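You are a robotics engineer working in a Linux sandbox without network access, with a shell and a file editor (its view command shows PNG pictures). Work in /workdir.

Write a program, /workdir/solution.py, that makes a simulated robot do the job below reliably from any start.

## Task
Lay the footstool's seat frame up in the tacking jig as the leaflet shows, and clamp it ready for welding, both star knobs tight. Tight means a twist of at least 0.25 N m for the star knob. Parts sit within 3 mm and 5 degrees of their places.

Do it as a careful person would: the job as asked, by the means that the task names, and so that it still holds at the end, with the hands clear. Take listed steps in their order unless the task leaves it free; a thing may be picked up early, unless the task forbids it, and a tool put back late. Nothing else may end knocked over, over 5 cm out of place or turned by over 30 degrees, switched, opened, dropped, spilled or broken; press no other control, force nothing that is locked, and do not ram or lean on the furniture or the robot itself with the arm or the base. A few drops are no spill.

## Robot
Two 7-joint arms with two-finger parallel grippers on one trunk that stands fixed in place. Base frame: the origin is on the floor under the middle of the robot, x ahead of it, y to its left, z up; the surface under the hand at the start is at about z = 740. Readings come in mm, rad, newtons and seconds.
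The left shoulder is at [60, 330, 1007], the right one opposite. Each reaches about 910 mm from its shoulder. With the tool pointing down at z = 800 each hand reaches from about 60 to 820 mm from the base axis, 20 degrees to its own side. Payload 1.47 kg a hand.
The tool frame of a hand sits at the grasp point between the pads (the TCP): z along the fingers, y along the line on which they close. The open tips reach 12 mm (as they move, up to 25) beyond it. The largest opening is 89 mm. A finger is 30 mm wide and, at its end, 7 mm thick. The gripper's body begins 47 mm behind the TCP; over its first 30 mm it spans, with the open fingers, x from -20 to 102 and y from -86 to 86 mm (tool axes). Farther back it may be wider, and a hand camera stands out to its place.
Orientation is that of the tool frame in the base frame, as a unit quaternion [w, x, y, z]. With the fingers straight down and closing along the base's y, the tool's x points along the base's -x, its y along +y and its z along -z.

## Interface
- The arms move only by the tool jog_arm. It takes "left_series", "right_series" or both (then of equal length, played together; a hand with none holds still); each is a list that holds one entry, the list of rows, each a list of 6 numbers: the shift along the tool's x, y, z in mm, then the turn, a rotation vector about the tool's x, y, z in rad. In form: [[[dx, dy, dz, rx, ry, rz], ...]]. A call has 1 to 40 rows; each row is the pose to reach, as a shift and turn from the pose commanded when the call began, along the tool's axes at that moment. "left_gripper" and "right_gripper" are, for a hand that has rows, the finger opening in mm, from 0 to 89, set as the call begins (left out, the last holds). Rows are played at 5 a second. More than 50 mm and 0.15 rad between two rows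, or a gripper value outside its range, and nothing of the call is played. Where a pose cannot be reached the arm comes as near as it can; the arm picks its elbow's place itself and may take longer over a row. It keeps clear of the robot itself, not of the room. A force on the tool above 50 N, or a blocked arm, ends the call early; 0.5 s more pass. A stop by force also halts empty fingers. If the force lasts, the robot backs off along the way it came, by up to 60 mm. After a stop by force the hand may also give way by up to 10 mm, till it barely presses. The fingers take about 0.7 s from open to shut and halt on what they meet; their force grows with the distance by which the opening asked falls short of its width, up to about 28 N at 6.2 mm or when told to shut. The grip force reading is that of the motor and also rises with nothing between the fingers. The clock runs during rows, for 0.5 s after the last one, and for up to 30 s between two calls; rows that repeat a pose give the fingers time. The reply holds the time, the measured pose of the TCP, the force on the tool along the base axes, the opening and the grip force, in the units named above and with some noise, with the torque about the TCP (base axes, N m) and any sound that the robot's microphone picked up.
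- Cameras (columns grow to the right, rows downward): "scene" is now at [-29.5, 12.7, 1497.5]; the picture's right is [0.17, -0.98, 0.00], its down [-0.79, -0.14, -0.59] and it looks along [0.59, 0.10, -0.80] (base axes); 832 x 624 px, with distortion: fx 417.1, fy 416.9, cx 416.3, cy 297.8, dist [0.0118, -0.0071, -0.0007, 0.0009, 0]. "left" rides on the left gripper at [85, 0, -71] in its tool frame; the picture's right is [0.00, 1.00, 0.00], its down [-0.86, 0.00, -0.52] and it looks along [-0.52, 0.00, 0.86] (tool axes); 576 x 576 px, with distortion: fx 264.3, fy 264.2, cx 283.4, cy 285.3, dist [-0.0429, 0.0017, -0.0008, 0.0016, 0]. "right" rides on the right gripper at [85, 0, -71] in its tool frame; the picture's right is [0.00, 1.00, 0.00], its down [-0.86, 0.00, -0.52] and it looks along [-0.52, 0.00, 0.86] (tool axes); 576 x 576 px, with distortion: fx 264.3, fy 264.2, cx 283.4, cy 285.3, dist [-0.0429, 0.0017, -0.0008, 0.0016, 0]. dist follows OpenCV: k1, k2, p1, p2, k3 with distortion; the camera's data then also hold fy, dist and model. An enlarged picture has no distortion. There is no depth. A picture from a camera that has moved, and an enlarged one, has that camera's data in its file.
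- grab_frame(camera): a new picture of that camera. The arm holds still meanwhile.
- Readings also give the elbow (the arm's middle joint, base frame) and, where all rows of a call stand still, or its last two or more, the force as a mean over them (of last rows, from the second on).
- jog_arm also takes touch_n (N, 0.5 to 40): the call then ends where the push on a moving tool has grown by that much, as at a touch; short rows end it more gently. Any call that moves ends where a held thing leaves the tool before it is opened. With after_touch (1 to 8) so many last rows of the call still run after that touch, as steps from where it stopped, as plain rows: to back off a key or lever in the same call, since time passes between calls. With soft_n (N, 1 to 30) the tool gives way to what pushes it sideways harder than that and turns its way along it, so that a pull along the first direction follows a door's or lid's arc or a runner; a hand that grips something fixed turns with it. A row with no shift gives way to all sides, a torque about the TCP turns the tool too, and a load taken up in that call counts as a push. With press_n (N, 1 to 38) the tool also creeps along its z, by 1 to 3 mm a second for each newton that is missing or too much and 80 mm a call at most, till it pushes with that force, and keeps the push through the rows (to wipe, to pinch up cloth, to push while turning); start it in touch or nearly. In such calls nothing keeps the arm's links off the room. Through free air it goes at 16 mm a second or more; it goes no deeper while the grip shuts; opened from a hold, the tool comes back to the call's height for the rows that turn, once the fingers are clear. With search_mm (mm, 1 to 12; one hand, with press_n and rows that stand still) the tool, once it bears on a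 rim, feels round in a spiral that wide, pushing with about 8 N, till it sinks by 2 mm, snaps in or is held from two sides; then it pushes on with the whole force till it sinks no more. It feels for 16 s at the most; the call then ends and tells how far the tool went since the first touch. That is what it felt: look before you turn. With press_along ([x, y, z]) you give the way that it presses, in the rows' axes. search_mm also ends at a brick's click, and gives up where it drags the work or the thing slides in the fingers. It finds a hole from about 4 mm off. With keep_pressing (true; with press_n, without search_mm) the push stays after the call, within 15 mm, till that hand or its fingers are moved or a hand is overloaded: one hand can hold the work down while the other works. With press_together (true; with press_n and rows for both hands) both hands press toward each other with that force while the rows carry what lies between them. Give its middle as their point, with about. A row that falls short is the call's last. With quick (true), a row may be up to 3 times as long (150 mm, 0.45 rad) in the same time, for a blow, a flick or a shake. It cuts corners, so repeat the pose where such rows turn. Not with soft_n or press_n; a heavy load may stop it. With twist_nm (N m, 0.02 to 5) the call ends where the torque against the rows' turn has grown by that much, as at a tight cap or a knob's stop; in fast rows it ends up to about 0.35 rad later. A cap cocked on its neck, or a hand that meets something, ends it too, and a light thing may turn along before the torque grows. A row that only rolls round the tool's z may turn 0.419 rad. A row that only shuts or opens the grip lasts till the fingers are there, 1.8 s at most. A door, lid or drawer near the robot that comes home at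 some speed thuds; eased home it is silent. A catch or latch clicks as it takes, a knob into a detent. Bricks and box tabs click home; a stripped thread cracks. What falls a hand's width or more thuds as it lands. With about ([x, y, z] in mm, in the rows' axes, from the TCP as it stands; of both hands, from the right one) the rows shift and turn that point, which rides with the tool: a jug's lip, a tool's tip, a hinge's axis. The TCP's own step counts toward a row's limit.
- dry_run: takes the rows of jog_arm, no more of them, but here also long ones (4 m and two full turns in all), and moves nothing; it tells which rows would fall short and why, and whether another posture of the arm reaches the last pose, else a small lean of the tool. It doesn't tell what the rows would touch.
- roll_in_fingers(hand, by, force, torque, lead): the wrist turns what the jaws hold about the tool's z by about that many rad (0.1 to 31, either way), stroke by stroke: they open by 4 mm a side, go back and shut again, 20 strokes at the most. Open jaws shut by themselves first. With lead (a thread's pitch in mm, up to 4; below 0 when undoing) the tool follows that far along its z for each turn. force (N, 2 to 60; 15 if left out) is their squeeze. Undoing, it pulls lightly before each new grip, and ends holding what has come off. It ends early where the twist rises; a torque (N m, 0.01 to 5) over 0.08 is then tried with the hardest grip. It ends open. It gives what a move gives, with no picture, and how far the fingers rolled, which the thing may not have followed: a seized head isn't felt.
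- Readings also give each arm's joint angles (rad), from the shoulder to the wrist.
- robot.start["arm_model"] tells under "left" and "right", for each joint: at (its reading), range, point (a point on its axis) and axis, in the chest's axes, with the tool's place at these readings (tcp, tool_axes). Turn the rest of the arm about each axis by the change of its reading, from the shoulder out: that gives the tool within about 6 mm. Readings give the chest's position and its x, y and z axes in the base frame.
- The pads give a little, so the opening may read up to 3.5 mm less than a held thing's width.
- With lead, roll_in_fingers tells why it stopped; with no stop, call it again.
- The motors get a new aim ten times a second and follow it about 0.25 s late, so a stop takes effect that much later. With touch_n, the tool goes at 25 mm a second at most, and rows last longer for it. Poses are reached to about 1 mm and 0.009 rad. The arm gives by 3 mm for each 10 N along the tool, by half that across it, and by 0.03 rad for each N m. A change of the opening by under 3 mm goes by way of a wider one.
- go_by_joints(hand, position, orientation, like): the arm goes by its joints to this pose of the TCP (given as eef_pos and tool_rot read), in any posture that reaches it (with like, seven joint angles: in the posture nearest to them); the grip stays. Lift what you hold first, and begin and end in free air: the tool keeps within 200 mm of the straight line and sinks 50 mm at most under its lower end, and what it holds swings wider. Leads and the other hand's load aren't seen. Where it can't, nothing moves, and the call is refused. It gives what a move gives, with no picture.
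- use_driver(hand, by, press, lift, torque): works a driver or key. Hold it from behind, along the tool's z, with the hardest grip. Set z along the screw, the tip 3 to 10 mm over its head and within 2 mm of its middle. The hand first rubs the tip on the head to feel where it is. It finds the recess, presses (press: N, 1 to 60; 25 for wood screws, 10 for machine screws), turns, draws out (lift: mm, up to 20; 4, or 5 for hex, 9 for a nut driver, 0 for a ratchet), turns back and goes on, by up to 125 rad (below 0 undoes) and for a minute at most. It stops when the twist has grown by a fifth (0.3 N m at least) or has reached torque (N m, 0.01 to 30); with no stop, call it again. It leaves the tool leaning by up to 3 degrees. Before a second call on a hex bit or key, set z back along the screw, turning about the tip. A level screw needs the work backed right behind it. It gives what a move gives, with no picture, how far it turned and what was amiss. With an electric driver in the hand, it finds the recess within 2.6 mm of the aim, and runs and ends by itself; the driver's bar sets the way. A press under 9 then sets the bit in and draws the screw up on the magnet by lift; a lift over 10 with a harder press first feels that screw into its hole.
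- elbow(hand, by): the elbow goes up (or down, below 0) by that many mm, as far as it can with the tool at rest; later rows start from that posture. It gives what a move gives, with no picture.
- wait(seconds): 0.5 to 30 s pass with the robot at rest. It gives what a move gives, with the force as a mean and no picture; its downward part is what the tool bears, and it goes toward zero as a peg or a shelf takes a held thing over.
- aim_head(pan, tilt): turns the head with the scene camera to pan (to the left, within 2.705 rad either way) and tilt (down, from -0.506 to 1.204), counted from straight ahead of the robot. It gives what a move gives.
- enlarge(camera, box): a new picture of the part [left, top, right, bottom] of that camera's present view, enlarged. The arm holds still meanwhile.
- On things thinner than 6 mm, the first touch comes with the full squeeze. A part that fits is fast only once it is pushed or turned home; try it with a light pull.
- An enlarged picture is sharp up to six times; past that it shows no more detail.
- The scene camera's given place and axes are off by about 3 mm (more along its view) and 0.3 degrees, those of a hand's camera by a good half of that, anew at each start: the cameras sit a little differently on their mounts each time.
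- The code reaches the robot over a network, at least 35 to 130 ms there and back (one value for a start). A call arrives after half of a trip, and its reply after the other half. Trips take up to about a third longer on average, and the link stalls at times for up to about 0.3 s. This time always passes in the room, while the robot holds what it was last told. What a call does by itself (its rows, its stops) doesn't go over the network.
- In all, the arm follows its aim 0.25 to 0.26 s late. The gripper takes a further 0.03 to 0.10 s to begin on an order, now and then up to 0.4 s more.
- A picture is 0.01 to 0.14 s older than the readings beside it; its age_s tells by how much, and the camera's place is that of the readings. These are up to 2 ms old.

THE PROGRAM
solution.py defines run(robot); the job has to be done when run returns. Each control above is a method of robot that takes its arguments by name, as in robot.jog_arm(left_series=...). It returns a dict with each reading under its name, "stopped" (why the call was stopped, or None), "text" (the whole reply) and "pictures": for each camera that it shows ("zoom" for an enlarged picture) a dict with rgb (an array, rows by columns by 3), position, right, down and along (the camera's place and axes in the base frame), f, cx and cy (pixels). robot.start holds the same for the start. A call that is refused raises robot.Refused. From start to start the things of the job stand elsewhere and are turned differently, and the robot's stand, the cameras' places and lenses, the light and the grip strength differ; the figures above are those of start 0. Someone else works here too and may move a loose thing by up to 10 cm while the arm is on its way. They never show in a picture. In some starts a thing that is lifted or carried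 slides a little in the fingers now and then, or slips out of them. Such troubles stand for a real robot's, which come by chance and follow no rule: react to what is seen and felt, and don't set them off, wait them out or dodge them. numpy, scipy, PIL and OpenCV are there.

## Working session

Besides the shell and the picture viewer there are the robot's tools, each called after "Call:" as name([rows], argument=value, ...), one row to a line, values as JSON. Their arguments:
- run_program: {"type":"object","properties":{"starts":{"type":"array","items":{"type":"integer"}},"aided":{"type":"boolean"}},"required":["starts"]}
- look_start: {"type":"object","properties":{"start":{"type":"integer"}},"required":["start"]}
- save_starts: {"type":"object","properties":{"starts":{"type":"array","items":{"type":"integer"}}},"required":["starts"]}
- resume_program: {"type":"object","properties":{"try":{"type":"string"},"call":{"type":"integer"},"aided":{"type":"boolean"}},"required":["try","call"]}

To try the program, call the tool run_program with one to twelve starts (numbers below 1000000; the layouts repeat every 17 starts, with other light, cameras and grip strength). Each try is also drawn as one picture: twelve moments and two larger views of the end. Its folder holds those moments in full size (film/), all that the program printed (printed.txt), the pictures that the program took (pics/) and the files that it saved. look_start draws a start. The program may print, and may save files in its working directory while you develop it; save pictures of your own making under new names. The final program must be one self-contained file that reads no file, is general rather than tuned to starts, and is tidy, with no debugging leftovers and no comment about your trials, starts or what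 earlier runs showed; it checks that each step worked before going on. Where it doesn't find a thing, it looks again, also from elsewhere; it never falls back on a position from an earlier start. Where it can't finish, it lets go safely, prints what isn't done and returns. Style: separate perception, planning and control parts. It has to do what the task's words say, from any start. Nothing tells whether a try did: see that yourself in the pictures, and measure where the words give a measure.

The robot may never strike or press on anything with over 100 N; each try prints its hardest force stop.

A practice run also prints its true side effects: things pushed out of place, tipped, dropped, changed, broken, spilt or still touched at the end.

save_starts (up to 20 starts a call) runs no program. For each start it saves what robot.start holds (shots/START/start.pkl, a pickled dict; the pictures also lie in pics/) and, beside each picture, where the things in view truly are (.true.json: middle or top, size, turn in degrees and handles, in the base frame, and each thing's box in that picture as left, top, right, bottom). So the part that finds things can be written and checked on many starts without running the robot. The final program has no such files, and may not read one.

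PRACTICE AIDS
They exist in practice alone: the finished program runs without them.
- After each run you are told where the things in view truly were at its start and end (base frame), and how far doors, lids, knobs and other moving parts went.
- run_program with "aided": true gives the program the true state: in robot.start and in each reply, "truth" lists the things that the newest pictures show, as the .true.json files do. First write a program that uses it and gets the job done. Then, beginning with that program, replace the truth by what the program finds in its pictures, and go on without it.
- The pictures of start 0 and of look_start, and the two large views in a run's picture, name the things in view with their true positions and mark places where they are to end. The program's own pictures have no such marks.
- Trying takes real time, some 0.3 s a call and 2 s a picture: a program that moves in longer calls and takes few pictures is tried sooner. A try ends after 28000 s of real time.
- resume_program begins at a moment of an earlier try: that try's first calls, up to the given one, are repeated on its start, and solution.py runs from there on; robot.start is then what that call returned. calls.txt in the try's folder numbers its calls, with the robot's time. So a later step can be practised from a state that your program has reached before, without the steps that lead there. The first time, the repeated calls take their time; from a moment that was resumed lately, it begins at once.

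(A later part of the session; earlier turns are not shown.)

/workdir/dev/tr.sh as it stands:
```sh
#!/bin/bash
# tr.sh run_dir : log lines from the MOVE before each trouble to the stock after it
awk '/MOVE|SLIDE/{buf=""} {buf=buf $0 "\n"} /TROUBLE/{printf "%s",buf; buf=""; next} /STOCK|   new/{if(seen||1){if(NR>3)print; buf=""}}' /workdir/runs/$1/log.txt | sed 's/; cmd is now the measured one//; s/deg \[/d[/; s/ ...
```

```bash
cd /workdir; cat dev/src/50_plan.py
```

```text
# =============================================================================
# Planning: grasps, places and routes
# =============================================================================

HOVER = 60.0            # the hand comes down and goes up again this far, straight
RELEASE_GAP = 2.2       # how far each finger opens from a part that has been placed
MAX_LEAN = np.radians(72)
DETOUR_COST = 7.0       # above this cost of a move, a stopover with a new grasp is considered
HOPELESS_COST = 40.0
ELBOW_ROOM = 45.0       # parts farther apart than this are not in each other's way
PIN_SKEWS = np.radians([0, -15, 15, -30, 30])       # jaws that shut so far askew swing a lying pin straight
SLIDE_LEANS = (0, 15, 30, 43, 54, 62)       # degrees
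SLIDE_SHARES = np.linspace(0, 1, 6)
CRUISE_LEVELS = PLATE_Z + np.array([45.0, 70.0, 110.0, 170.0])     # of the lowest thing carried
FINGER_MARGINS = ((1, 1.0, np.inf), (3, 1.0, 1.0), (7, 1.0, 0.3))    # (aside, below, cost if nearer)
HAND_MARGINS = ((10, 3.0, np.inf), (22, 10.0, 0.6))
CRUISE_MARGINS = ((3, 8.0, np.inf), (10, 20.0, 1.0), (22, 20.0, 0.3))


@dataclass
class Picks:
    """The grasps with which an arm can take a part."""
    tools: np.ndarray
    holds: np.ndarray       # the part's poses in the tool's frame
    openings: np.ndarray    # of the jaws on the way there
    costs: np.ndarray
    width: float            # of the part between the jaws


@dataclass
class Move:
    """One arm takes a part and sets it down again."""
    side: str
    part: Part
    pick: np.ndarray        # the tool's pose at the grasp
    opening: float
    width: float
    held: np.ndarray        # the part's pose in the tool's frame
    target: np.ndarray      # the part's pose as it is let go
    cost: float
    place: int = None       # the place in the jig, if that is where it goes

    @property
    def release(self):
        """The tool's pose as the part is let go."""
        return self.target @ inverse(self.held)


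@dataclass
class Slide:
    """One arm presses its shut fingers on a lying part and drags it to where it can be gripped."""
    side: str
    part: Part
    path: np.ndarray        # the tool's poses as it drags
    target: np.ndarray      # the part's pose at the end
    cost: float

    @property
    def pick(self):
        return self.path[0]


@functools.cache
def hand_points(*openings):
    """Points on the fingers at some openings, and sparser ones on the rest of the hand."""
    fingers = [finger_solids(opening) for opening in openings]
    return (skin([solid for solids in fingers for solid in solids[:2] + solids[4:6]], 4.5),
            skin(HAND_SOLIDS + fingers[0][2:4] + fingers[0][6:], 14.0))


def nearness(terrain, points, margins):
    """The cost of how near sets of points come to the terrain."""
    cost = np.zeros(len(points))
    for aside, below, penalty in margins:
        live = np.isfinite(cost)
        cost[live] += np.where((points[live, :, 2] - terrain.at(points[live], aside)).min(1) < below,
                               penalty, 0)
    return cost


def crowding(side, tools, openings, terrain):
    """The cost of how near fingers, hand and forearm come to things; infinite if they would touch."""
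    fingers, hand = hand_points(*openings)
    _, wrists, forearms = solve_arm(side, tools)
    arm = wrists[:, None] - forearms[:, None] * np.array([0, 70, 140, 210])[:, None]
    cost = nearness(terrain, arm, ((60, 65.0, np.inf), (60, 90.0, 0.6)))
    for points, margins in ((hand, HAND_MARGINS), (fingers, FINGER_MARGINS)):
        live = np.flatnonzero(np.isfinite(cost))
        for batch in np.array_split(live, len(live) // 100 + 1):
            cost[batch] += nearness(terrain, carry(tools[batch], points), margins)
    return cost


def spacing(a, b):
    """The gap between two parts, seen from above."""
    one, other = (carry(part.pose, skin([part.kind.corners], 8.0))[:, :2] for part in (a, b))
    return np.linalg.norm(one[:, None] - other, axis=2).min()


def best_of(steps):
    return min(filter(None, steps), key=lambda step: step.cost, default=None)


def cheapest(costs, surcharge):
    """The index and size of the least cost plus surcharge; surcharges are slow, so they are put off."""
    order = np.argsort(costs)[:np.isfinite(costs).sum()]
    best = (None, np.inf)
    for start in range(0, len(order), 60):
        batch = order[start:start + 60]
        if costs[batch[0]] >= best[1]:
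            break
        totals = costs[batch] + surcharge(batch)
        if totals.min() < best[1]:
            best = (batch[totals.argmin()], totals.min())
    return best


@functools.cache
def side_grasps(kind, attitude):
    """Ways to hold a part by its sides: tool poses in its resting frame, and their costs."""
    solid = carry(ATTITUDES[attitude], kind.pieces[0][0])
    low, high = solid.min(0), solid.max(0)
    tip = tip_reach(kind.width)
    pad = np.array([(x, 0, tip - z) for x in np.arange(-15.5, 16) for z in np.arange(0.5, 38)])
    standing = not kind.is_rod and attitude != LYING
    lever = 75 if kind in (SHORT_TUBE, THIN_TUBE) else 45       # heavy rods droop if held far off centre
    reach = ([0] if standing else np.array([0, 0.15, 0.3]) * (high - low)[0] if not kind.is_rod
             else [0, 14, 28, 42] if kind is BAR else [0, 14, 28, 42, 54])
    found = []
    for tilt in np.radians(np.arange(-70, 71, 5 if attitude == LYING else 10)):
        tool = DOWNWARD @ turn(tilt * Y)
        points = carry(tool, pad)
        if standing:
            anchor = carry(tool, (0, 0, tip - 10))
            shifts = [(high[2] - depth) * Z - anchor for depth in (-2, 2, 6, 10, 14)]
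        elif kind.is_rod:
            shifts = [(low[2] + rise - points[:, 2].min()) * Z for rise in (2.2, 5, 8.5, 12.2)]
        else:
            shifts = [(-depth - points[:, 2].min()) * Z for depth in (4.8, 7.5, 10, 14)
                      if depth < -low[2] - 2]
        for move in shifts:
            x, _, z = (points + move).T
            band = np.abs(x) < 1 if standing else z < high[2] if kind.is_rod else np.abs(z) < 1
            band &= (z < high[2] - 1) & (z > low[2]) & (pad[:, 2] < tip - 2)
            if not band.any():
                continue
            for offset in np.unique(np.outer(reach, (-1, 1))):
                along = 0 if standing else (low[0] + high[0]) / 2 + offset - x[band].mean()
                size = np.sum(band & (x + along > low[0]) & (x + along < high[0]))
                cost = ((140 if kind.is_rod else 20) / max(size, 1)) ** 2 + (offset / lever) ** 2
                body = carry(shift(move + along * X) @ tool, hand_points(kind.width)[1])
                in_the_way = kind.is_rod and (np.abs(body) < high + (10, 4, 4)).all(1).any()
                if size >= (65 if kind.is_rod else 16) and not in_the_way:
                    found.append((shift(move + along * X) @ tool, cost))
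    tools, costs = map(np.array, zip(*found))
    if not standing:
        return np.vstack([tools, tools @ turn(np.pi * Z)]), np.tile(costs, 2)
    return (np.vstack([tools, turn(np.pi * Z) @ tools]), np.tile(costs, 2)) if kind is KNOB else (tools, costs)


@functools.cache
def end_grasps(kind):
    """Ways to hold a lying part by its ends: squarely, or with the pads' lower corners."""
    room = min(kind.width / 2 - 1.3, 11.0)      # for the pads, under its axis
    edge = PAD_HALF_WIDTH - room / np.sqrt(2)
    holds = [(0, aside, room - 0.9) for aside in (-edge, 0, edge)]
    holds += [(sign * tilt, -sign * edge, room / np.sqrt(2))
              for sign in (-1, 1) for tilt in np.radians(np.arange(10, 61, 10))]
    tilts, asides, depths = np.array(holds).T
    anchors = np.c_[asides, 0 * asides, tip_reach(2 * kind.half[2]) - depths]
    tools = spin(Z, np.array([[-np.pi / 2], [np.pi / 2]])) @ DOWNWARD @ spin(Y, tilts) @ shift(-anchors)
    return tools.reshape(-1, 4, 4), np.tile(2 + np.abs(asides) / 20, 2)


def seatings(kind, goal):
    """The poses in which a part may be let go so that it ends at a goal, and their costs."""
    count = kind.repeats if kind.is_rod or Part(kind, goal).attitude == LYING else 24
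    poses = goal @ spin(Z, np.arange(count) * 2 * np.pi / count)
    if kind.reversible and not kind.is_rod:
        poses = np.vstack([poses, poses @ turn(np.pi * Y)])
    if kind is not LONG_TUBE:
        return poses, np.zeros(len(poses))
    # A long tube may be set down on one edge, from which it drops flat: that reaches farther.
    rolls = np.radians([0, -3, 3, -6, 6, -9, 9, -12, 12])
    edges = shift(np.c_[0 * rolls, -np.sign(rolls) * 9, np.full(len(rolls), -10)])
    rolled = poses[:, None] @ edges @ spin(X, rolls) @ inverse(edges)
    return rolled.reshape(-1, 4, 4), np.tile((rolls / 0.09) ** 2, count)


def fingertips(axis, leans, yaws):
    """Tool poses, leaning about their x or y, that have the lowest edge of the shut fingers at the origin."""
    leans = np.radians(np.unique(np.outer(leans, (-1, 1))))
    edges = np.outer(np.sign(leans), np.cross(Z, axis)) * (PAD_HALF_WIDTH, 6.5, 0) + tip_reach(0.0) * Z
    tools = spin(Z, np.radians(yaws))[:, None] @ DOWNWARD @ spin(axis, leans) @ shift(-edges)
    return tools.reshape(-1, 4, 4)


def rod_slidings(part):
    """A rod shifts under the fingertips, or is drawn along or swung by one end.

    Each way is given as the rod's motions, with sets of tool paths to choose from in turn.
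    """
    tools = shift(part.kind.half[2] * Z) @ fingertips(Y, SLIDE_LEANS, np.arange(0, 360, 30))[:, None]
    for offset in np.vstack([circle(distance, count=8) for distance in (18, 45, 80)]):
        motions = shift(np.outer(SLIDE_SHARES, offset))
        yield motions, [motions @ shift(part.middle) @ tools]
    for end in np.outer((-1, 1), part.kind.half[0] * part.pose[:3, 0]):
        for distance in (25, 60):
            motions = shift(np.outer(SLIDE_SHARES * distance, unit(end)))
            yield motions, [motions @ shift(part.middle + lever * end) @ tools for lever in (0.5, 0.85)]
        for angle in np.radians([-9, 9, -17, 17, -30, 30]):
            motions = shift(part.middle + end) @ spin(Z, SLIDE_SHARES * angle) @ shift(-part.middle - end)
            yield motions, [motions @ shift(part.middle - lever * end) @ tools for lever in (0.65, 0.3, 0.0)]


def round_slidings(part):
    """A round part slides along its axis under the fingertips, or rolls across them."""
    frame, radius = part.resting_frame, part.kind.width / 2 * Z
    spots = frame @ shift(np.outer((-7, 3, 13), X))[:, None]
    skews = np.add.outer((0, 180), (-40, -20, 0, 20, 40)).ravel()
    flats = spin(Z, np.radians([[90], [270]])) @ DOWNWARD @ spin(Y, np.radians([-22, -12, 12, 22])) \
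        @ shift(-radius - tip_reach(0.0) * Z)
    across = shift(radius) @ fingertips(X, (0, 15, 30, 40), (90, 270))
    aslant = shift(radius) @ np.vstack([fingertips(Y, SLIDE_LEANS, skews), fingertips(X, (15, 30), skews + 90)])
    for distance in (-45, -25, -12, 12, 25, 45):
        motions = shift(np.outer(SLIDE_SHARES * distance, frame[:3, 0]))
        yield motions, [motions @ (spots @ np.vstack([*flats, across, aslant])).reshape(-1, 1, 4, 4)]
    for distance in (-20, -10, 10, 20):
        motions = shift(np.outer(SLIDE_SHARES * distance, frame[:3, 1]))
        tools = (spots @ (across if abs(distance) > 10 else np.vstack([*flats, across]))).reshape(-1, 1, 4, 4)
        onward = np.sign(tools[..., :3, 0] @ frame[:3, 1])[..., None] * X
        yield motions, [motions @ tools @ shift(onward * distance * (SLIDE_SHARES[:, None] - 0.5))]


def plan_route(side, start, end, opening, cargo, terrain):
    """Stations for a way from one tool pose to another: up, across and down; or None.

    cargo holds points on what is carried, in the tool's frame.
    """
    body = np.vstack([hand_points(opening)[0][::5], hand_points(opening)[1][::3], cargo])

    def ways_out(tool, level):
        lift = max(0.0, level - carry(tool, body)[:, 2].min()) * Z
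        inward = unit((SHOULDERS[side] - tool[:3, 3]) * (1, 1, 0))
        ways = [[shift(lift) @ tool]]
        hub = shift((*(SHOULDERS[side] - 420 * inward)[:2], level + 130)) @ DOWNWARD
        outward = heading(-inward)
        hub = hub @ turn(-(outward + np.clip(wrap(lean_and_yaw(side, tool)[1] - outward), -2, 2)) * Z)
        for aside in [shift(lift + pull * inward) @ tool for pull in (80, 160, -80)]:
            ways += [[ways[0][0], aside], [aside], [ways[0][0], aside, hub]]
        ways.append([ways[0][0], hub])
        return [(way, cost) for way in ways if np.isfinite(cost := leg_cost(tool, *way, lift=True))]

    def leg_cost(*stations, lift=False):
        path = np.vstack([glide(side, a, b, 20.0) for a, b in zip(stations, stations[1:])])
        cost = 0.05 + 0.02 * strain(side, path)
        cost[np.isinf(cost) & (np.abs(path - start) < (0.3, 0.3, 0.3, 50)).all((1, 2))] = 2.0    # it got there
        across = np.linalg.norm((path - stations[0])[:, :2, 3], axis=1) > 1 if lift else cost > 0
        if np.isfinite(cost).all() and across.any():
            cost[across] += 0.3 * crowding(side, path[across], (opening,), terrain) \
                + 0.3 * nearness(terrain, carry(path[across], body), CRUISE_MARGINS)
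        return cost.sum() + 0.2 * len(stations)

    best = (np.inf, None)
    for level in CRUISE_LEVELS:
        pairs = itertools.product(ways_out(start, level), ways_out(end, level))
        for (out, out_cost), (back, back_cost) in sorted(pairs, key=lambda pair: pair[0][1] + pair[1][1]):
            least = out_cost + back_cost + 0.0025 * np.linalg.norm((out[-1] - back[-1])[:3, 3]) + 0.4
            if least < best[0] and (cost := out_cost + back_cost + leg_cost(out[-1], back[-1])) < best[0]:
                best = (cost, out + back[::-1] + [end])
    return best[1]


class Planner:
    """Chooses the next step toward having all parts of one kind in their places."""

    def __init__(self, jig, ground, parts, failures=()):
        self.jig, self.ground, self.parts = jig, ground, parts
        self.failures = failures        # tool poses with which a step went wrong
        self._terrains, self._picks = {}, {}

    def around(self, part):
        """The terrain with all parts but one."""
        if part not in self._terrains:
            self._terrains[part] = self.ground.with_parts(
                [other for other in self.parts if other is not part])
        return self._terrains[part]

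    def suppose(self, part, pose):
        """The part as it would be at another pose."""
        moved = Part(part.kind, pose)
        self._terrains[moved] = self.around(part)
        return moved

    def effort(self, side, tools):
        """The cost of holding the tool at some poses, and above them."""
        flat = tools.reshape(-1, 4, 4)
        lean = angle_between(flat[:, :3, 2], -Z)
        cost = np.where(lean < MAX_LEAN, 1.2 * lean ** 2, np.inf)
        for lift in (0, HOVER):
            live = np.isfinite(cost)
            cost[live] += strain(side, shift(lift * Z) @ flat[live])
        for failure in self.failures:
            cost += 1.5 * (np.abs(flat - failure) < (0.25, 0.25, 0.25, 15)).all((1, 2))
        return cost.reshape(tools.shape[:-2])

    # ---- single steps

    def picks(self, side, part, endwise=False):
        if (side, part, endwise) not in self._picks:
            self._picks[side, part, endwise] = self.plan_picks(side, part, endwise)
        return self._picks[side, part, endwise]

    def plan_picks(self, side, part, endwise):
        """Each grasp that an arm can reach, from the direction that suits it best."""
        kind = part.kind
        grasps, costs = end_grasps(kind) if endwise else side_grasps(kind, part.attitude)
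        width = 2 * kind.half[2] if endwise else kind.width
        count = 1 if kind.is_rod or part.attitude == LYING else kind.repeats
        yaws, skews = np.arange(count) * 2 * np.pi / count, np.zeros(count)
        if kind is PIN and part.attitude == LYING and not endwise:
            yaws, skews = PIN_SKEWS, np.abs(PIN_SKEWS)
        tools = part.resting_frame @ spin(Z, yaws) @ grasps[:, None]
        costs = costs[:, None] * (1 + 6 * skews) + 3 * skews + self.effort(side, tools)
        spans = width * np.cos(skews) + 2 * kind.half[2] * np.sin(skews)
        openings = np.round(spans + np.array([[10], [5]]))
        totals = costs[:, None] + np.array([[0.0], [0.6]])
        for opening in np.unique(openings):
            rows, _, columns = live = np.nonzero(np.isfinite(totals) & (openings == opening))
            totals[live] += crowding(side, tools[rows, columns], (opening, width), self.around(part))
        rows = np.flatnonzero(np.isfinite(totals).any((1, 2)))
        gaps, columns = np.unravel_index(totals[rows].reshape(-1, openings.size).argmin(1), openings.shape)
        return Picks(tools[rows, columns], inverse(part.resting_frame @ grasps[rows]) @ part.pose,
                     openings[gaps, columns], totals[rows, gaps, columns], width)

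    def move(self, part, goal, place=None, endwise=False):
        """The best move of a part to a goal by either arm; or None."""
        return best_of(self.plan_move(side, part, self.picks(side, part, endwise), goal, place)
                       for side in SIDES)

    def plan_move(self, side, part, picks, goal, place):
        if not len(picks.tools):
            return None
        targets, target_costs = seatings(part.kind, goal)
        releases = targets @ inverse(picks.holds)[:, None]
        costs = picks.costs[:, None] + target_costs + self.effort(side, releases)
        if part.kind is KNOB and place is not None:
            costs[angle_between(releases[..., :3, 2], -Z) > 0.03] = np.inf
        openings = (picks.width + 2 * RELEASE_GAP, picks.width)
        index, cost = cheapest(costs.ravel(), lambda batch: crowding(
            side, releases.reshape(-1, 4, 4)[batch], openings, self.around(part)))
        if index is None:
            return None
        row, column = divmod(index, len(targets))
        return Move(side, part, picks.tools[row], float(picks.openings[row]), picks.width,
                    picks.holds[row], targets[column], cost, place)

    def plan_slide(self, side, part, paths, target):
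        """The best of some tool paths by which an arm can drag a part to a target; or None."""
        costs = self.effort(side, paths[:, [0, -1]]).mean(1)
        index, cost = cheapest(costs, lambda batch: crowding(
            side, paths[batch][:, [0, 3, -1]].reshape(-1, 4, 4), (0.0,), self.around(part)
        ).reshape(len(batch), -1).max(1))
        if index is None:
            return None
        return Slide(side, part, paths[index], target, cost / 2 + (1 if part.kind.is_rod else 3))

    # ---- ways round

    def clear_spots(self, part, attitudes, count):
        """Poses on the board with room all round, in some attitudes."""
        kind, terrain = part.kind, self.around(part)
        depth = -carry(attitudes[0], kind.corners)[:, 2].min()
        spots = carry(self.jig, Grid((-170, -380), (100, 380), 20.0).points(0.0)).reshape(-1, 3)
        spots[:, 2] = BOARD_Z + depth
        poses = (shift(spots)[:, None] @ attitudes).reshape(-1, 4, 4)
        points = carry(poses, skin([kind.corners], 8.0))
        clear = (terrain.at(points, 10).max(1) < BOARD_Z + 2) & (terrain.at(points).min(1) > BOARD_Z - 2)
        poses, tightness = poses[clear], (terrain.at(points[clear], 22) > BOARD_Z + 2).mean(1)
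        remoteness = np.linalg.norm(poses[:, :3, 3] - self.jig[:3, 3], axis=1) / 2000
        chosen = []
        for pose in poses[np.argsort(tightness + remoteness)]:
            if len(chosen) < count and all(np.abs((pose - other)[:3] * (70, 0, 70, 0.5)).max() > 45
                                           for other in chosen):
                chosen.append(pose)
        return chosen

    def stopovers(self, part, free):
        """Moves that set a part down for a new grasp; a pin stands only in a hole."""
        kind, moves = part.kind, []
        if kind is PIN:
            moves += [self.move(part, self.jig @ kind.places[place], place) for place in free]
        elif part.attitude != INVERTED:
            attitudes = spin(Z, np.arange(0, np.pi, np.pi / 4) if kind.is_rod else np.zeros(1))
            moves += [self.move(part, pose) for pose in self.clear_spots(part, attitudes, 16)]
        if part.attitude != UPRIGHT:
            for yaws, count in (np.pi + np.array([0, -0.8, 0.8, -1.6, 1.6]), 25), (np.arange(9) * 0.7, 120):
                moves += [self.move(part, pose, endwise=endwise)
                          for pose in self.clear_spots(part, spin(Z, yaws) @ ATTITUDES[LYING], count)
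                          for endwise in (False, True)[:1 + (part.attitude == LYING)]]
                if any(moves) or np.isinf(self.grasp_cost(part)):
                    break
        if part.attitude == INVERTED:
            moves += [self.move(part, pose) for pose in self.clear_spots(part, ATTITUDES[INVERTED][None], 6)]
        return sorted(filter(None, moves), key=lambda move: move.cost)

    def slides(self, part):
        """Ways to drag a level rod, pin or socket over clear ground."""
        kind, frame, terrain = part.kind, part.resting_frame, self.around(part)
        if kind is KNOB or not (kind.is_rod or part.attitude == LYING) or abs(frame[2, 0]) > 0.02:
            return []
        points = carry(part.pose, skin([kind.corners], 8.0))
        floor = part.solids[0][:, 2].min()
        base = carry(frame, circle(13) * ((3, 1, 1) if kind.is_rod else (1.2, 0.6, 1)))
        found = []
        for motions, choices in (rod_slidings if kind.is_rod else round_slidings)(part):
            swept = carry(motions[1:], points)
            if (terrain.at(swept).max() < floor + 2 and terrain.at(swept[-1], 3).max() < floor + 2
                    and terrain.at(carry(motions[-1], base)).min() > floor - 2):
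                ways = (best_of(self.plan_slide(side, part, paths, motions[-1] @ part.pose) for side in SIDES)
                        for paths in choices)
                found.append(next(filter(None, ways), None))
        return list(filter(None, found))

    def grasp_cost(self, part):
        """The cost of the best grasp of a part by either arm; infinite if no hand can get at it."""
        return min(self.picks(side, part, endwise).costs.min(initial=np.inf) for side in SIDES
                   for endwise in (False, True)[:1 + (part.attitude == LYING)])

    def onward_cost(self, part, place):
        """What it would still cost to bring a part to its place; a guess, if that takes several moves."""
        if part.kind is KNOB and part.attitude == LYING:
            if move := self.move(part, shift((*part.middle[:2], BOARD_Z + KNOB.half[2]))):
                return move.cost + 3
        elif part.attitude != INVERTED and (move := self.move(part, self.jig @ part.kind.places[place], place)):
            return move.cost
        wrists = carry(part.resting_frame, [(-200, 0, 150), (200, 0, 150)])      # of a hand that leans far
        remoteness = min(np.linalg.norm(wrists - shoulder, axis=1).min() for shoulder in SHOULDERS.values())
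        return DETOUR_COST + 3 + min(self.grasp_cost(part), HOPELESS_COST + remoteness / 4)

    def by_stopover(self, part, place, free):
        best = None
        for move in self.stopovers(part, [other for other in free if other != place]):
            if best is None or move.cost < best.cost - 1:
                cost = move.cost + self.onward_cost(self.suppose(part, move.target), place)
                best = best_of([best, replace(move, cost=cost)])
        return best

    def by_slides(self, part, place):
        """The first of up to four slides after which a part can be gripped; or None."""
        best, beam = None, [(None, part, 0.0)]
        for _ in range(4):
            ways = []
            for first, start, spent in beam:
                for slide in self.slides(start):
                    moved = self.suppose(part, slide.target)
                    total = spent + slide.cost + self.onward_cost(moved, place)
                    ways.append((replace(first or slide, cost=total), moved, spent + slide.cost))
            ways.sort(key=lambda way: -way[0].cost)
            by_heading = {round(heading(way[1].pose[:3, 0] if part.kind.is_rod else way[1].middle - part.middle)
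                                / 0.1): way for way in ways}
            beam = sorted(by_heading.values(), key=lambda way: way[0].cost)[:4]
            best = best_of([best, *(way[0] for way in beam)])
            if best and best.cost < DETOUR_COST + 1:
                break
        return best

    def make_room(self, part):
        """A step that takes a loose neighbour out of the way of a part; or None."""
        def opens(removed, added=()):
            rest = [other for other in self.parts if other not in removed]
            return np.isfinite(Planner(self.jig, self.ground, [*rest, *added]).grasp_cost(part))

        near = [other for other in self.parts
                if other is not part and other.place is None and spacing(part, other) < ELBOW_ROOM]
        if opens([]) or not opens(near):
            return None
        for other in sorted(near, key=lambda other: (not opens([other]), spacing(part, other))):
            for step in sorted(self.stopovers(other, []) + self.slides(other), key=lambda step: step.cost):
                moved = Part(other.kind, step.target)
                if spacing(part, moved) > ELBOW_ROOM or opens([other], [moved]):
                    return step
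        return None

    def detour(self, part, place, free):
        """The first step of a way that takes a part to a place in several; or None."""
        best = self.by_stopover(part, place, free)
        if not (best and best.cost < DETOUR_COST):
            slide = self.by_slides(part, place)
            if slide and slide.cost < DETOUR_COST + 3 + self.grasp_cost(part):
                best = best_of([best, slide])
        return best if best and best.cost < HOPELESS_COST else self.make_room(part)

    def free_places(self, kind):
        taken = [part.place for part in self.parts if part.kind is kind]
        return [place for place in range(len(kind.places)) if place not in taken]

    def carry_on(self, move):
        """A move that goes on from a hold which has changed: to the same goal, else to a stopover; or None."""
        part, free = move.part, self.free_places(move.part.kind)
        for side, endwise in itertools.product(SIDES, (False, True)):
            rows = [0] * (side == move.side and not endwise)
            self._picks[side, part, endwise] = Picks(
                *(np.array([value])[rows] for value in (move.pick, move.held, move.opening, 0.0)), move.width)
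        goal = move.target if move.place is None else self.jig @ part.kind.places[move.place]
        return self.move(part, goal, move.place) or self.by_stopover(part, free[0], free)

    def next_move(self, kind):
        """The next step for a loose part of some kind; or None."""
        loose = [part for part in self.parts if part.kind is kind and part.place is None]
        free = self.free_places(kind)
        if not loose:
            return None
        moves = [[self.move(part, self.jig @ kind.places[place], place) for place in free] for part in loose]
        costs = np.array([[min(move.cost, DETOUR_COST) if move else DETOUR_COST + 1 for move in row]
                          for row in moves])
        pairs = sorted(zip(*linear_sum_assignment(costs ** 2)), key=lambda pair: costs[pair])
        hard = [pair for pair in pairs if costs[pair] >= DETOUR_COST]
        # Pins stop over in holes, so the hard ones go while holes are free; else they go last.
        for row, column in hard + pairs[:len(pairs) - len(hard)] if kind is PIN else pairs:
            move = moves[row][column]
            if costs[row, column] >= DETOUR_COST:
                move = best_of([move, self.detour(loose[row], free[column], free)])
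            if move:
                return move
        return best_of(sum(moves, []))
```

```bash
cd /workdir; cat dev/src/30_parts.py dev/src/25_terrain.py
```

```text
# =============================================================================
# Perception: parts
# =============================================================================

GOOD_MATCH, FAIR_MATCH = 0.65, 0.45
CONTRASTS = np.array([[0.33, 0.33, 0.33], [1.0, 0, -1.0], [-1.6, 3.2, -1.6]], np.float32)


def outline(view, part, spacing):
    """Points along a part's outline in a view: where they are, outward normals, and their piece."""
    hulls, found = [], []
    for index, (solid, _) in enumerate(part.kind.looks):
        solid = carry(part.pose, solid)
        pixels = view.project(solid)
        first = cv2.convexHull(pixels.astype(np.float32), returnPoints=False)[:, 0]
        second = np.roll(first, -1)
        sides = pixels[second] - pixels[first]
        lengths = np.linalg.norm(sides, axis=1)
        ends = np.cumsum(lengths)
        along = np.arange(spacing / 2, ends[-1], spacing)
        side = np.searchsorted(ends, along)
        share = ((ends[side] - along) / lengths[side])[:, None]
        normals = unit(sides)[:, ::-1] * (1, -1)
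        hulls.append((normals, np.sum(normals * pixels[first], axis=1)))
        found.append((share * solid[first[side]] + (1 - share) * solid[second[side]],
                      normals[side], np.full(len(side), index)))
    points, normals, pieces = map(np.concatenate, zip(*found))
    pixels, keep = view.project(points), np.ones(len(points), bool)
    for index, (faces, offsets) in enumerate(hulls):
        keep &= (pieces == index) | ((pixels @ faces.T - offsets).max(1) > 1.5)
    if part.kind.face:      # a face's long edges count only where no side shows beyond them
        beyond = (view.project(part.solids[0]) @ normals.T).max(0) - np.sum(normals * pixels, axis=1)
        at_end = np.abs((points - part.middle) @ part.pose[:3, 0]) > part.kind.half[0] - 0.1
        keep &= at_end | (beyond < 2.5 * view.pixels_per_mm(part.middle))
    return points[keep], normals[keep], pieces[keep]


@dataclass
class Edges:
    """The edges that one view shows near a part's outline."""
    points: np.ndarray      # on the model
    planes: np.ndarray      # normals of the planes through the eye and the outline
    gaps: np.ndarray        # from the model out to the edge, in mm
    strength: np.ndarray    # how much they look like the part's edges
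    hollow: np.ndarray      # where the part's colour is missing inside the outline
    noise: float            # in mm


def find_edges(view, part, reach, terrain=None):
    """Look across the outline, so many mm each way, for where the part's colour ends; or None."""
    scale = view.pixels_per_mm(part.middle)
    corners = view.project(carry(part.pose, part.kind.corners))
    if (not 0.3 < scale < 25 or np.ptp(corners, axis=0).max() > 2e4
            or (corners.max(0) < 0).any() or (corners.min(0) > view.size).any()):
        return None
    points, normals, pieces = outline(view, part, max(2.0, (2.5 if part.kind.is_rod else 1.2) * scale))
    if not len(points):
        return None
    stride = max(0.5, reach * scale / 24)
    margin = int(np.ceil(max(2.0, 0.7 * scale) / stride))
    count = int(np.ceil(max(reach * scale, 1.5) / stride))
    offsets = np.arange(-count - margin, count + margin + 1) * stride
    pixels = view.project(points)[:, None] + normals[:, None] * offsets[:, None]
    free = sample(view.free, pixels) > 0
    seen = free[:, count:count + 2 * margin + 1].all(1)
    if terrain is not None:
        seen &= ~terrain.hides(points, view.eye)
    if seen.sum() < 3:
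        return None
    points, normals, pieces, pixels, free = (a[seen] for a in (points, normals, pieces, pixels, free))
    colours = sample(view.smooth, pixels)
    likeness, colours = sort_colours(colours), colours @ CONTRASTS.T
    like = np.choose(pieces[:, None], [likeness[colour] for _, colour in part.kind.looks])
    glare = likeness["steel"]
    inner, outer = slice(0, -2 * margin), slice(2 * margin, None)
    slope = np.linalg.norm(np.gradient(colours, axis=1), axis=2)[:, margin:-margin] / stride
    contrast = np.linalg.norm(colours[:, outer] - colours[:, inner], axis=2) \
        / (colours[:, outer, 0] + colours[:, inner, 0] + 20)
    fitness = np.clip(0.1 + like[:, inner] - 0.75 * like[:, outer], 0, 1) * ramp(contrast, 0, 0.25)
    score = np.sqrt(slope) * fitness * (free[:, inner] & free[:, outer])
    score *= 1 - 0.3 * np.linspace(-1, 1, score.shape[1]) ** 2
    rows, best = np.arange(len(points)), score.argmax(1).clip(1, score.shape[1] - 2)
    before, top, after = (slope[rows, best + step] for step in (-1, 0, 1))
    nudge = np.clip((after - before) / 2 / np.maximum(2 * top - before - after, 1e-3), -1, 1)
    local = (points - view.eye) @ view.pose[:3, :3]
    planes = np.c_[normals, -np.sum(normals * local[:, :2], axis=1) / local[:, 2]]
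    gaps = (best + nudge - count) * stride * local[:, 2] / view.focal / np.linalg.norm(planes, axis=1)
    return Edges(points, unit(planes) @ view.pose[:3, :3].T, gaps, ramp(fitness[rows, best], 0.05, 0.4),
                 (np.maximum(like, glare)[:, :count + margin].max(1) < 0.15) & (pieces == 0),
                 0.15 + 0.4 / scale + (0.25 if view.tool is None else 0))


def fit_part(part, views, slack, reaches, axes, terrain):
    """The part moved so that its outlines lie on the edges in the views.

    slack tells how freely it may shift along and turn about the given axes.
    """
    basis = np.kron(np.eye(2), axes[:3, :3]) * np.asarray(slack, float)
    state, fitted = np.zeros(6), replace(part)
    for reach in reaches:
        found = [edges for view in views if (edges := find_edges(view, fitted, reach, terrain))]
        if not found:
            return replace(part, match=0.0)
        points, planes, gaps, strength = (np.concatenate([getattr(edges, name) for edges in found])
                                          for name in ("points", "planes", "gaps", "strength"))
        noise = np.concatenate([np.full(len(edges.gaps), edges.noise) for edges in found])
        slopes = np.c_[planes, np.cross(points - fitted.middle, planes)] @ basis
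        step = np.zeros(6)
        for tolerance in (reach, reach / 2, reach / 4, reach / 6):
            weights = strength / (4 * noise ** 2) \
                / (1 + ((gaps - slopes @ step) / (tolerance + noise)) ** 2) ** 2
            step = np.linalg.solve(slopes.T * weights @ slopes + np.eye(6),
                                   slopes.T @ (weights * gaps) - state)
        state += step
        move = basis @ state
        fitted.pose = shift(part.middle + move[:3]) @ turn(move[3:]) @ shift(-part.middle) @ part.pose
    fitted.match = rate_match(fitted, found, gaps - slopes @ step)
    return fitted


def rate_match(part, found, misfits):
    """How well the edges bear a part out.  Of many views, the worst is taken to be blocked."""
    votes = [edges.strength * ramp(np.abs(misfit) - edges.noise, 1.3, 0.4) - 1.5 * edges.hollow
             for edges, misfit in zip(found, np.split(misfits, np.cumsum([len(e.gaps) for e in found])))]
    order = np.argsort([vote.mean() for vote in votes])[len(found) > 2:]
    votes = np.concatenate([votes[index] for index in order])
    ends = np.abs(np.vstack([found[index].planes for index in order]) @ part.pose[:3, 0]) > 0.3
    if part.kind.is_rod and ends.any():
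        return float(0.6 * votes.mean() + 0.4 * votes[ends].mean())
    return float(votes.mean())


def colour_slice(views, grid, z, colour):
    """Where on a level all views agree that they see a colour."""
    seen = [view.level(view.free, grid, z) for view in views]
    votes = sum(view.level(view.likeness(colour), grid, z) * mask for view, mask in zip(views, seen))
    count = sum(seen)
    return (votes / np.maximum(count, 1)).astype(np.float32) ** 2 * (count >= min(2, len(views)))


def guess_parts(kind, attitude, views, grid, floor_z, allowed, count):
    """Rough poses of parts of one kind that rest in some attitude on a level."""
    (solid, colour), rest = kind.looks[0], ATTITUDES[attitude]
    z = floor_z - carry(rest, kind.corners)[:, 2].min()
    evidence = colour_slice(views, grid, z + carry(rest, solid)[:, 2].mean(), colour)
    if (evidence * allowed).max() < 0.3:
        return []
    radius = grid.step * np.ceil((np.linalg.norm(kind.half) + 12) / grid.step)
    patch = Grid((-radius, -radius), (radius, radius), grid.step)
    if kind.is_rod:
        yaws = np.arange(0, np.pi, 8 / kind.half[0])
    else:
        yaws = np.arange(0, np.pi, np.pi / 12) if attitude == LYING else np.zeros(1)
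    centred = carry(rest, solid - solid.mean(0))
    best, best_yaw = np.zeros(grid.shape, np.float32), np.zeros(grid.shape)
    for yaw in yaws:
        inside = patch.footprint(carry(turn(yaw * Z), centred))
        around = grow(inside, 10 / grid.step) - grow(inside, 3 / grid.step)
        score = cv2.filter2D(evidence, -1, inside / inside.sum() - around / around.sum(),
                             borderType=cv2.BORDER_CONSTANT) * allowed
        best_yaw[score > best] = yaw
        best = np.maximum(best, score)
    guesses = []
    while len(guesses) < count and best.max() > 0.2:
        cell = np.unravel_index(best.argmax(), best.shape)
        middle = np.r_[grid.place(cell), z]
        if attitude == LYING:
            turns = [0] if kind.reversible else [0, np.pi]
        else:
            turns = np.arange(3) * 2 * np.pi / 15 if kind is KNOB else [0]
        poses = [turn((best_yaw[cell] + extra) * Z) @ rest for extra in turns]
        guesses.append([Part(kind, shift(middle - carry(pose, solid.mean(0)) * (1, 1, 0)) @ pose)
                        for pose in poses])
        best[grow(grid.footprint(guesses[-1][0].solids[0]), 4 / grid.step) > 0] = 0
    return guesses


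def level_axes(part):
    """Upright axes with y across the part."""
    return turn(heading(part.resting_frame[:3, 0]) * Z)


def shows_yaw(part):
    return part.kind.repeats <= 5 or part.attitude == LYING


def rate_way_up(knob, views):
    """How well the views agree that a standing knob has its brass boss on top, or underneath."""
    top = knob.middle + circle(6.5, KNOB.half[2])[None]
    brass = [view.sample(view.likeness("brass"), top).mean() for view in views
             if view.sample(view.free, top).all()]
    share = ramp(np.median(brass), 0.1, 0.6) if brass else 0.0
    return share if knob.attitude == INVERTED else 1 - share


def settle(part, views, terrain):
    """Fit a part that lies about: flat on a surface, or aslant if something props it up and that suits the views."""
    axes = level_axes(part)
    yaw = 0.2 if shows_yaw(part) else 1e-3
    flat = fit_part(part, views, (5, 5, 0.05, 1e-3, 1e-3, yaw), (6, 4, 2.5, 1.5), axes, terrain)
    if part.kind is KNOB and part.attitude != LYING:
        flat.match *= 0.5 + 0.5 * rate_way_up(flat, views)
    propped = np.ptp(terrain.at(carry(flat.pose, skin([part.kind.corners], 8.0)), 3)) > 3
    if 0.2 < flat.match < 0.93 and propped and (part.kind.is_rod or part.attitude == LYING):
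        aslant = fit_part(flat, views, (5, 5, 4, 1e-3, 0.1, yaw), (6, 4, 3, 2, 1.5), axes, terrain)
        if aslant.match > flat.match + 0.06:
            return aslant
    return flat


def overlap(a, b):
    """Whether two parts would take up the same room."""
    inner = [carry(part.pose, 0.8 * part.kind.pieces[0][0]) for part in (a, b)]
    if inner[0][:, 2].min() > inner[1][:, 2].max() or inner[1][:, 2].min() > inner[0][:, 2].max():
        return False
    hulls = [cv2.convexHull(points[:, :2].astype(np.float32)) for points in inner]
    return cv2.intersectConvexConvex(*hulls)[0] > 0


def find_parts(wanted, views, bare, grid, known=(), least_match=GOOD_MATCH):
    """Search a grid for parts besides the known ones; wanted tells how many of each kind at the most."""
    levels = [BENCH_Z, BOARD_Z, PLATE_Z]
    if known:       # a part that was dropped may rest on the stops or on other parts
        levels += [BOARD_Z + 20, PLATE_Z + STOP_HEIGHT, PLATE_Z + 20, PLATE_Z + 32]
    found = []
    for kind in sorted(wanted, key=lambda kind: -kind.half[0]):
        terrain = bare.with_parts([*known, *found])
        ground = terrain.at(grid.points(0.0))
        candidates = []
        for floor_z in levels:
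            borne = (np.abs(ground - floor_z) < 3).astype(np.uint8)
            reach = kind.half[0] / 2 if known and kind.is_rod else 8
            allowed = grow(borne, reach / grid.step) * (ground < floor_z + 11)
            for attitude in kind.attitudes:
                for variants in guess_parts(kind, attitude, views, grid, floor_z, allowed, wanted[kind] + 3):
                    candidates.append(max((settle(guess, views, terrain) for guess in variants),
                                          key=lambda part: part.match))
        for part in sorted(candidates, key=lambda part: -part.match):
            if (part.match > least_match and not any(overlap(part, other) for other in [*known, *found])
                    and sum(other.kind is kind for other in found) < wanted[kind]):
                found.append(part)
    return found


def relocate(part, views, terrain):
    """Fit anew a part that is taken to rest where it was last seen."""
    yaw = 0.01 if part.kind.is_rod else 0.1 if shows_yaw(part) else 1e-3
    return fit_part(part, views, (1.0, 1.0, 0.05, 1e-3, 1e-3, yaw), (4, 2.5, 1.5), level_axes(part), terrain)


def locate_in_hand(part, tool, views, terrain):
    """Fit a held part; it may have slid or pitched between the pads, and a knob may have spun."""
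    across = tool[:3, 1]
    forward = unit(np.cross(across, part.pose[:3, 2]))
    axes = np.column_stack([forward, across, np.cross(forward, across)])
    spun = 0.15 if part.kind is KNOB else 0.002
    firm = fit_part(part, views, (0.3, 0.1, 0.3, 0.002, 0.005, spun), (2, 1.5), axes, terrain)
    offsets = [(0, 0), (0, -9), (0, -18), (12, -4), (-12, -4), (24, 0), (-24, 0), (0, 9)]
    slips = [shift(axes[:, ::2] @ offset) for offset in offsets]
    if part.kind.is_rod and firm.match < 0.6:
        pad = carry(tool, (0, 0, tip_reach(part.kind.width) - 8))
        for step in np.outer(np.arange(1, 8), (1, -1)).ravel():
            slips += [shift(forward * (12 * step + 24 * np.sign(step))),
                      shift(pad) @ turn(0.12 * step * across) @ shift(-pad)]
    best, to_beat = firm, firm.match + 0.1
    for slip in slips:
        if to_beat < 1:
            slid = fit_part(replace(part, pose=slip @ part.pose), views, (3, 0.1, 3, 0.002, 0.1, spun),
                            (8, 5, 3, 2, 1.5), axes, terrain)
            merit = slid.match - np.dot((0.002, 0.4), misplacement(slid, part.pose))
            if merit > to_beat:
                best, to_beat = slid, merit + 0.05
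        to_beat = max(to_beat, 0.45)
    return best


def locate_in_jig(part, views, terrain):
    """Fit a part that should sit in its place; it may be a little off or askew."""
    yaw = 1e-3 if part.kind.repeats > 5 else 0.3 if part.kind is KNOB else 0.03
    return fit_part(part, views, (1, 1, 1, 0.01, 0.01, yaw), (4, 2.5, 1.5), level_axes(part), terrain)


def locate_on_stud(knob, views, terrain):
    """Fit a knob that may stand anywhere on the thread above its place."""
    guesses = [replace(knob, pose=shift(rise * Z) @ knob.pose) for rise in (0, 4, 8, 12)]
    return max((locate_in_jig(guess, views, terrain) for guess in guesses), key=lambda part: part.match)


def misplacement(part, goal):
    """How far a part is from a pose, in mm and in rad, whichever way round it lies."""
    offset = np.linalg.norm(part.middle - goal[:3, 3])
    axes = (0, 2) if part.kind.is_rod else (2,)
    angles = [angle_between(part.pose[:3, axis], goal[:3, axis]) for axis in axes]
    return offset, max(min(angle, np.pi - angle) if part.kind.reversible else angle for angle in angles)


# =============================================================================
# Perception: the lie of the land
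# =============================================================================

class Terrain:
    """A map of heights over the bench in 1 mm cells; all below a height counts as solid."""

    def __init__(self, grid, heights):
        self.grid, self.heights = grid, heights
        self._widened = {0: heights}

    def with_solids(self, solids):
        heights = self.heights.copy()
        for corners in solids:
            cells = self.grid.cells(corners)
            low = np.clip(cells.min(0).astype(int) - 1, 0, None)
            window = heights[low[0]:max(int(cells[:, 0].max()) + 2, 0),
                             low[1]:max(int(cells[:, 1].max()) + 2, 0)]
            if window.size:
                patch = Grid(self.grid.place(low), self.grid.place(low + window.shape - 1), self.grid.step)
                np.maximum(window, patch.footprint(corners) * np.float32(corners[:, 2].max()), out=window)
        return Terrain(self.grid, heights)

    def with_parts(self, parts):
        return self.with_solids([solid for part in parts for solid in part.solids])

    def at(self, points, margin=0):
        """The greatest height within a margin of each point."""
        if margin not in self._widened:
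            coarse = 1 if margin < 8 else 3
            pooled = cv2.dilate(self.heights, np.ones((coarse, coarse), np.uint8))
            pooled = grow(pooled[coarse // 2::coarse, coarse // 2::coarse], margin / coarse)
            self._widened[margin] = np.pad(pooled.repeat(coarse, 0).repeat(coarse, 1), (0, 3), "edge")
        cells = np.clip(self.grid.cells(points) + 0.5, 0, np.subtract(self.grid.shape, 1)).astype(np.int32)
        return self._widened[margin][cells[..., 0], cells[..., 1]]

    def hides(self, points, eye):
        """Which points cannot be seen from an eye."""
        steps = np.array([4, 7, 11, 16, 22, 29, 37, 46, 56, 67, 79, 92])[:, None]
        rays = points[:, None] + unit(eye - points)[:, None] * steps
        return (rays[..., 2] < self.at(rays) - 0.5).any(1)


def trimmed(clutter):
    """Clutter as small as it may well be: its outlines overstate it, most on the side that faces the cameras."""
    core, rise = cv2.erode(clutter, disc(4)), 2.5 * np.arange(len(clutter), dtype=np.float32)[:, None]
    return np.minimum(core, np.minimum.accumulate(np.maximum(core - 45, BENCH_Z + 40) - rise) + rise)


def work_area(jig, step):
    return Grid(jig[:3, 3] - (360, 660, 0), jig[:3, 3] + (400, 660, 0), step)


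def find_bench(views, jig):
    """The bench's top as a thin solid: the rectangle round the green that all views agree on."""
    grid = work_area(jig, 2.0)
    green = (colour_slice(views, grid, BENCH_Z, "green") > 0.5).astype(np.uint8)
    green = cv2.morphologyEx(green, cv2.MORPH_OPEN, disc(3)) | grid.footprint(carry(jig, BOARD_SOLID))
    labels = cv2.connectedComponents(grow(green, 4))[1]
    green &= labels == labels[tuple(grid.cells(jig[:3, 3]).astype(int))]
    corners = cv2.boxPoints(cv2.minAreaRect(grid.place(np.argwhere(green)).astype(np.float32)))
    return np.c_[corners, np.full(4, BENCH_Z)]


def strange_pixels(view, jig, bench, parts):
    """Masks of what a view shows that is neither bench, board nor floor, and of where it can tell."""
    board, *fixtures = (carry(jig, solid) for solid in JIG_SOLIDS)
    plain = (view.likeness("green") > 0.4) \
        | (view.likeness("wood") > 0.4) & (view.silhouette([board], 2) > 0) \
        | (view.likeness("white") < 0.5) & (view.silhouette([bench - (bench - bench.mean(0)) / 80]) == 0)
    known = view.silhouette(fixtures + [solid for part in parts for solid in part.solids],
                            2.5 * view.pixels_per_mm(jig[:3, 3]))
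    telling = view.free * (1 - known)
    strange = cv2.morphologyEx((~plain).astype(np.uint8), cv2.MORPH_CLOSE, disc(2))
    return strange * telling, telling


def find_clutter(views, jig, bench, parts):
    """The heights of all else that stands on the bench, carved out of the room by the views."""
    grid = work_area(jig, 4.0)
    masks = [strange_pixels(view, jig, bench, parts) for view in views]
    heights, stands = np.zeros(grid.shape, np.float32), np.zeros(grid.shape, np.uint8)
    for z in BENCH_Z + np.arange(16, 180, 12):
        strange, telling = (sum(view.level(mask[index], grid, z) for view, mask in zip(views, masks))
                            for index in (0, 1))
        filled = ((strange >= 0.8 * telling) & (strange >= 2)).astype(np.uint8)
        filled = cv2.morphologyEx(filled, cv2.MORPH_OPEN, disc(1))
        filled = cv2.morphologyEx(filled, cv2.MORPH_CLOSE, disc(4))
        heights[filled > 0] = z + 10
        stands |= filled * (z < BENCH_Z + 45)
    heights[heights > BENCH_Z + 175] = BENCH_Z + 400
    heights = grow(heights * stands * grid.footprint(bench), 1)
    fine = work_area(jig, 1.0)
    return cv2.resize(heights, None, fx=4, fy=4, interpolation=cv2.INTER_NEAREST)[
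        2:fine.shape[0] + 2, 2:fine.shape[1] + 2]
```

```bash
cd /workdir; bash dev/tr.sh 020_start59; tail -5 runs/020_start59/printed.txt; ls runs/020_start59 | grep -v '^[dv][0-9]'
```

```text
[81 165] MOVE stop pin lying [641.0, 543.0, 747.0] > None left c6.6 lean 15/15 open 19.0
[83 175]   loose m0.89 d [0.1, -0.3, -0.0] d[-0.0, 0.0, 0.2]
[87 181]   grip 13.9 28.5 F [-0.3, 0.2, -0.7]
[89 185]   stop:  8 (left hand): the held thing left the tool [603.8, 474.4, 868.4] F [-0.3, -0.8, 0.8] w 0.0
[89 185] TROUBLE the left arm was stopped:  8 (left hand): the held thing left the tool; the commanded  [0.0, 88.6]
[116 246] STOCK 19 placed 0 jig [639.95, 90.29, 765.7] real 384
[116 246]    new star knob [486.5, 29.6, 767.6] yaw 10.0 z axis [0.0, 1.0, 0.0] m 0.87 None
[116 246]    new stop pin [636.3, 532.2, 752.7] yaw -103.0 z axis [0.04, 0.95, -0.3] m 0.84 None
[232 474] MOVE long tube upright [605.0, 295.0, 760.0] > 1 left c1.5 lean 0/3 open 30.0
[236 489]   loose m1.00 d [0.5, -0.0, -0.0] d[-0.0, -0.0, -0.0]
[241 497]   grip 19.9 27.6 F [0.5, -0.2, -0.5]
[243 501]   stop:  11 (left hand): the held thing left the tool [658.8, 190.2, 871.5] F [-1.1, -0.9, -0.8] w 0.2
[243 501] TROUBLE the left arm was stopped:  11 (left hand): the held thing left the tool; the commanded [0.2, 24.5]
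[271 564] STOCK 19 placed 4 jig [639.95, 90.29, 765.7] real 774
[271 564]    new long tube [645.2, 291.1, 759.9] yaw 175.0 z axis [0.0, -0.0, 1.0] m 0.97 None
[271 564]    new stop pin [727.4, 215.6, 773.0] yaw -29.0 z axis [-0.85, 0.53, -0.0] m 0.94 None
[353 711] MOVE short tube upright [521.0, 348.0, 760.0] > 1 left c0.7 lean 0/0 open 30.0
[356 724]   loose m0.96 d [0.0, -0.0, -0.0] d[-0.0, -0.0, 0.1]
[359 729]   grip 20.1 27.5 F [0.3, 0.5, -0.1]
[364 734]   hand m0.89 d [-0.0, 0.1, 0.2] d[0.0, -0.2, 0.0]
[368 741]   feel True err [-0.5, 0.1, 19.8] 4N
[370 743]   feel True err [0.4, 0.2, 20.9] 4N
[372 745]   feel True err [1.0, 0.2, 20.3] 4N
[373 748]   feel True err [-0.8, -0.8, 10.5] 9N
[374 753]   SEARCH [639.8, 219.7, 792.5] [-1.4, 0.0, -8.9] it sank and bears again, or is held from two sides; the commanded pose
[375 754]   feel True err [1.2, -0.4, -0.1] 3N
[379 757]   seat m0.72 d [-3.6, -0.5, -1.0] d[-0.4, 0.1, -0.0]
[379 757] TROUBLE a short tube does not seem to sit in its place [24.5, 24.3]
[407 820] STOCK 19 placed 8 jig [639.95, 90.29, 765.7] real 1130
[492 973] MOVE leg socket upright [419.0, -25.0, 761.0] > 3 left c0.3 lean 0/0 open 35.0
[495 986]   loose m0.50 d [0.5, -0.5, -0.0] d[0.0, 0.0, 0.0]
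[500 994]   grip 24.3 27.9 F [0.0, 0.2, 0.0]
[502 997]   stop:  1 (left hand): the held thing left the tool [420.4, -27.2, 850.0] F [0.2, -0.3, 2.1] w 0.3
[502 997]   key heard thud, thud
[502 997] TROUBLE the left arm was stopped:  1 (left hand): the held thing left the tool; the commanded  [0.3, 28.5]
[529 1055] STOCK 18 placed 12 jig [639.95, 90.29, 765.7] real 1462
[529 1055] MOVE leg socket upright [699.0, -218.0, 771.0] > 1 right c0.8 lean 20/20 open 35.0
[531 1064]   loose m0.45 d [0.2, -0.7, 0.0] d[-0.0, -0.0, -0.0]
[533 1064]   loose m1.00 d [0.3, -0.5, -0.0] d[0.0, -0.0, -0.0]
[536 1070]   grip 24.4 28.0 F [-0.1, 1.1, 0.8]
[538 1075]   stop:  14 (right hand): the held thing left the tool [634.1, 10.0, 885.4] F [-0.2, 1.2, -0.8] w 0.0
[538 1075]   key heard thud
[538 1075] TROUBLE the right arm was stopped:  14 (right hand): the held thing left the tool; the command [88.6, 0.0]
[565 1136] STOCK 18 placed 12 jig [639.95, 90.29, 765.7] real 1552
[565 1136]    new leg socket [627.4, -91.2, 762.5] yaw -85.0 z axis [1.0, 0.08, 0.0] m 0.89 None
[603 1220] MOVE leg socket lying [475.0, -56.0, 762.0] > 1 left c3.6 lean 65/25 open 35.0
[607 1238]   loose m0.99 d [0.6, 0.7, -0.0] d[0.0, -0.0, -0.6]
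[610 1244]   grip 24.8 27.6 F [0.2, 0.0, 0.7]
[614 1251]   hand m0.93 d [-0.1, -0.1, -0.3] d[0.0, -0.0, -0.0]
[620 1262]   feel False err [0.2, -0.7, 1.0] 4N
[624 1265]   seat m0.73 d [0.2, -0.7, -0.2] d[0.3, 0.3, 0.0]
[624 1265] TROUBLE no leg socket can be brought to its place [28.8, 46.3]
[651 1328] STOCK 19 placed 14 jig [639.95, 90.29, 765.7] real 1790
[651 1328]    new leg socket [835.9, 39.1, 761.0] yaw 0.0 z axis [0.0, -0.0, 1.0] m 0.47 None
[651 1328] TROUBLE no leg socket can be brought to its place [88.6, 88.5]
[676 1384] STOCK 18 placed 14 jig [639.95, 90.29, 765.7] real 1854
[676 1384] TROUBLE no leg socket can be brought to its place [88.6, 88.5]
Looking again, as the right arm was stopped: stopped in row 14 (right hand): the held thing left the tool; the commanded pose is now the measured one.
Looking again, as no leg socket can be brought to its place.
Looking again, as no leg socket can be brought to its place.
Stopped, as no leg socket can be brought to its place.
Not done: leg sockets, clamp bars, star knobs.
calls.txt
film
film.png
log.txt
pics
printed.txt
solution.py
```

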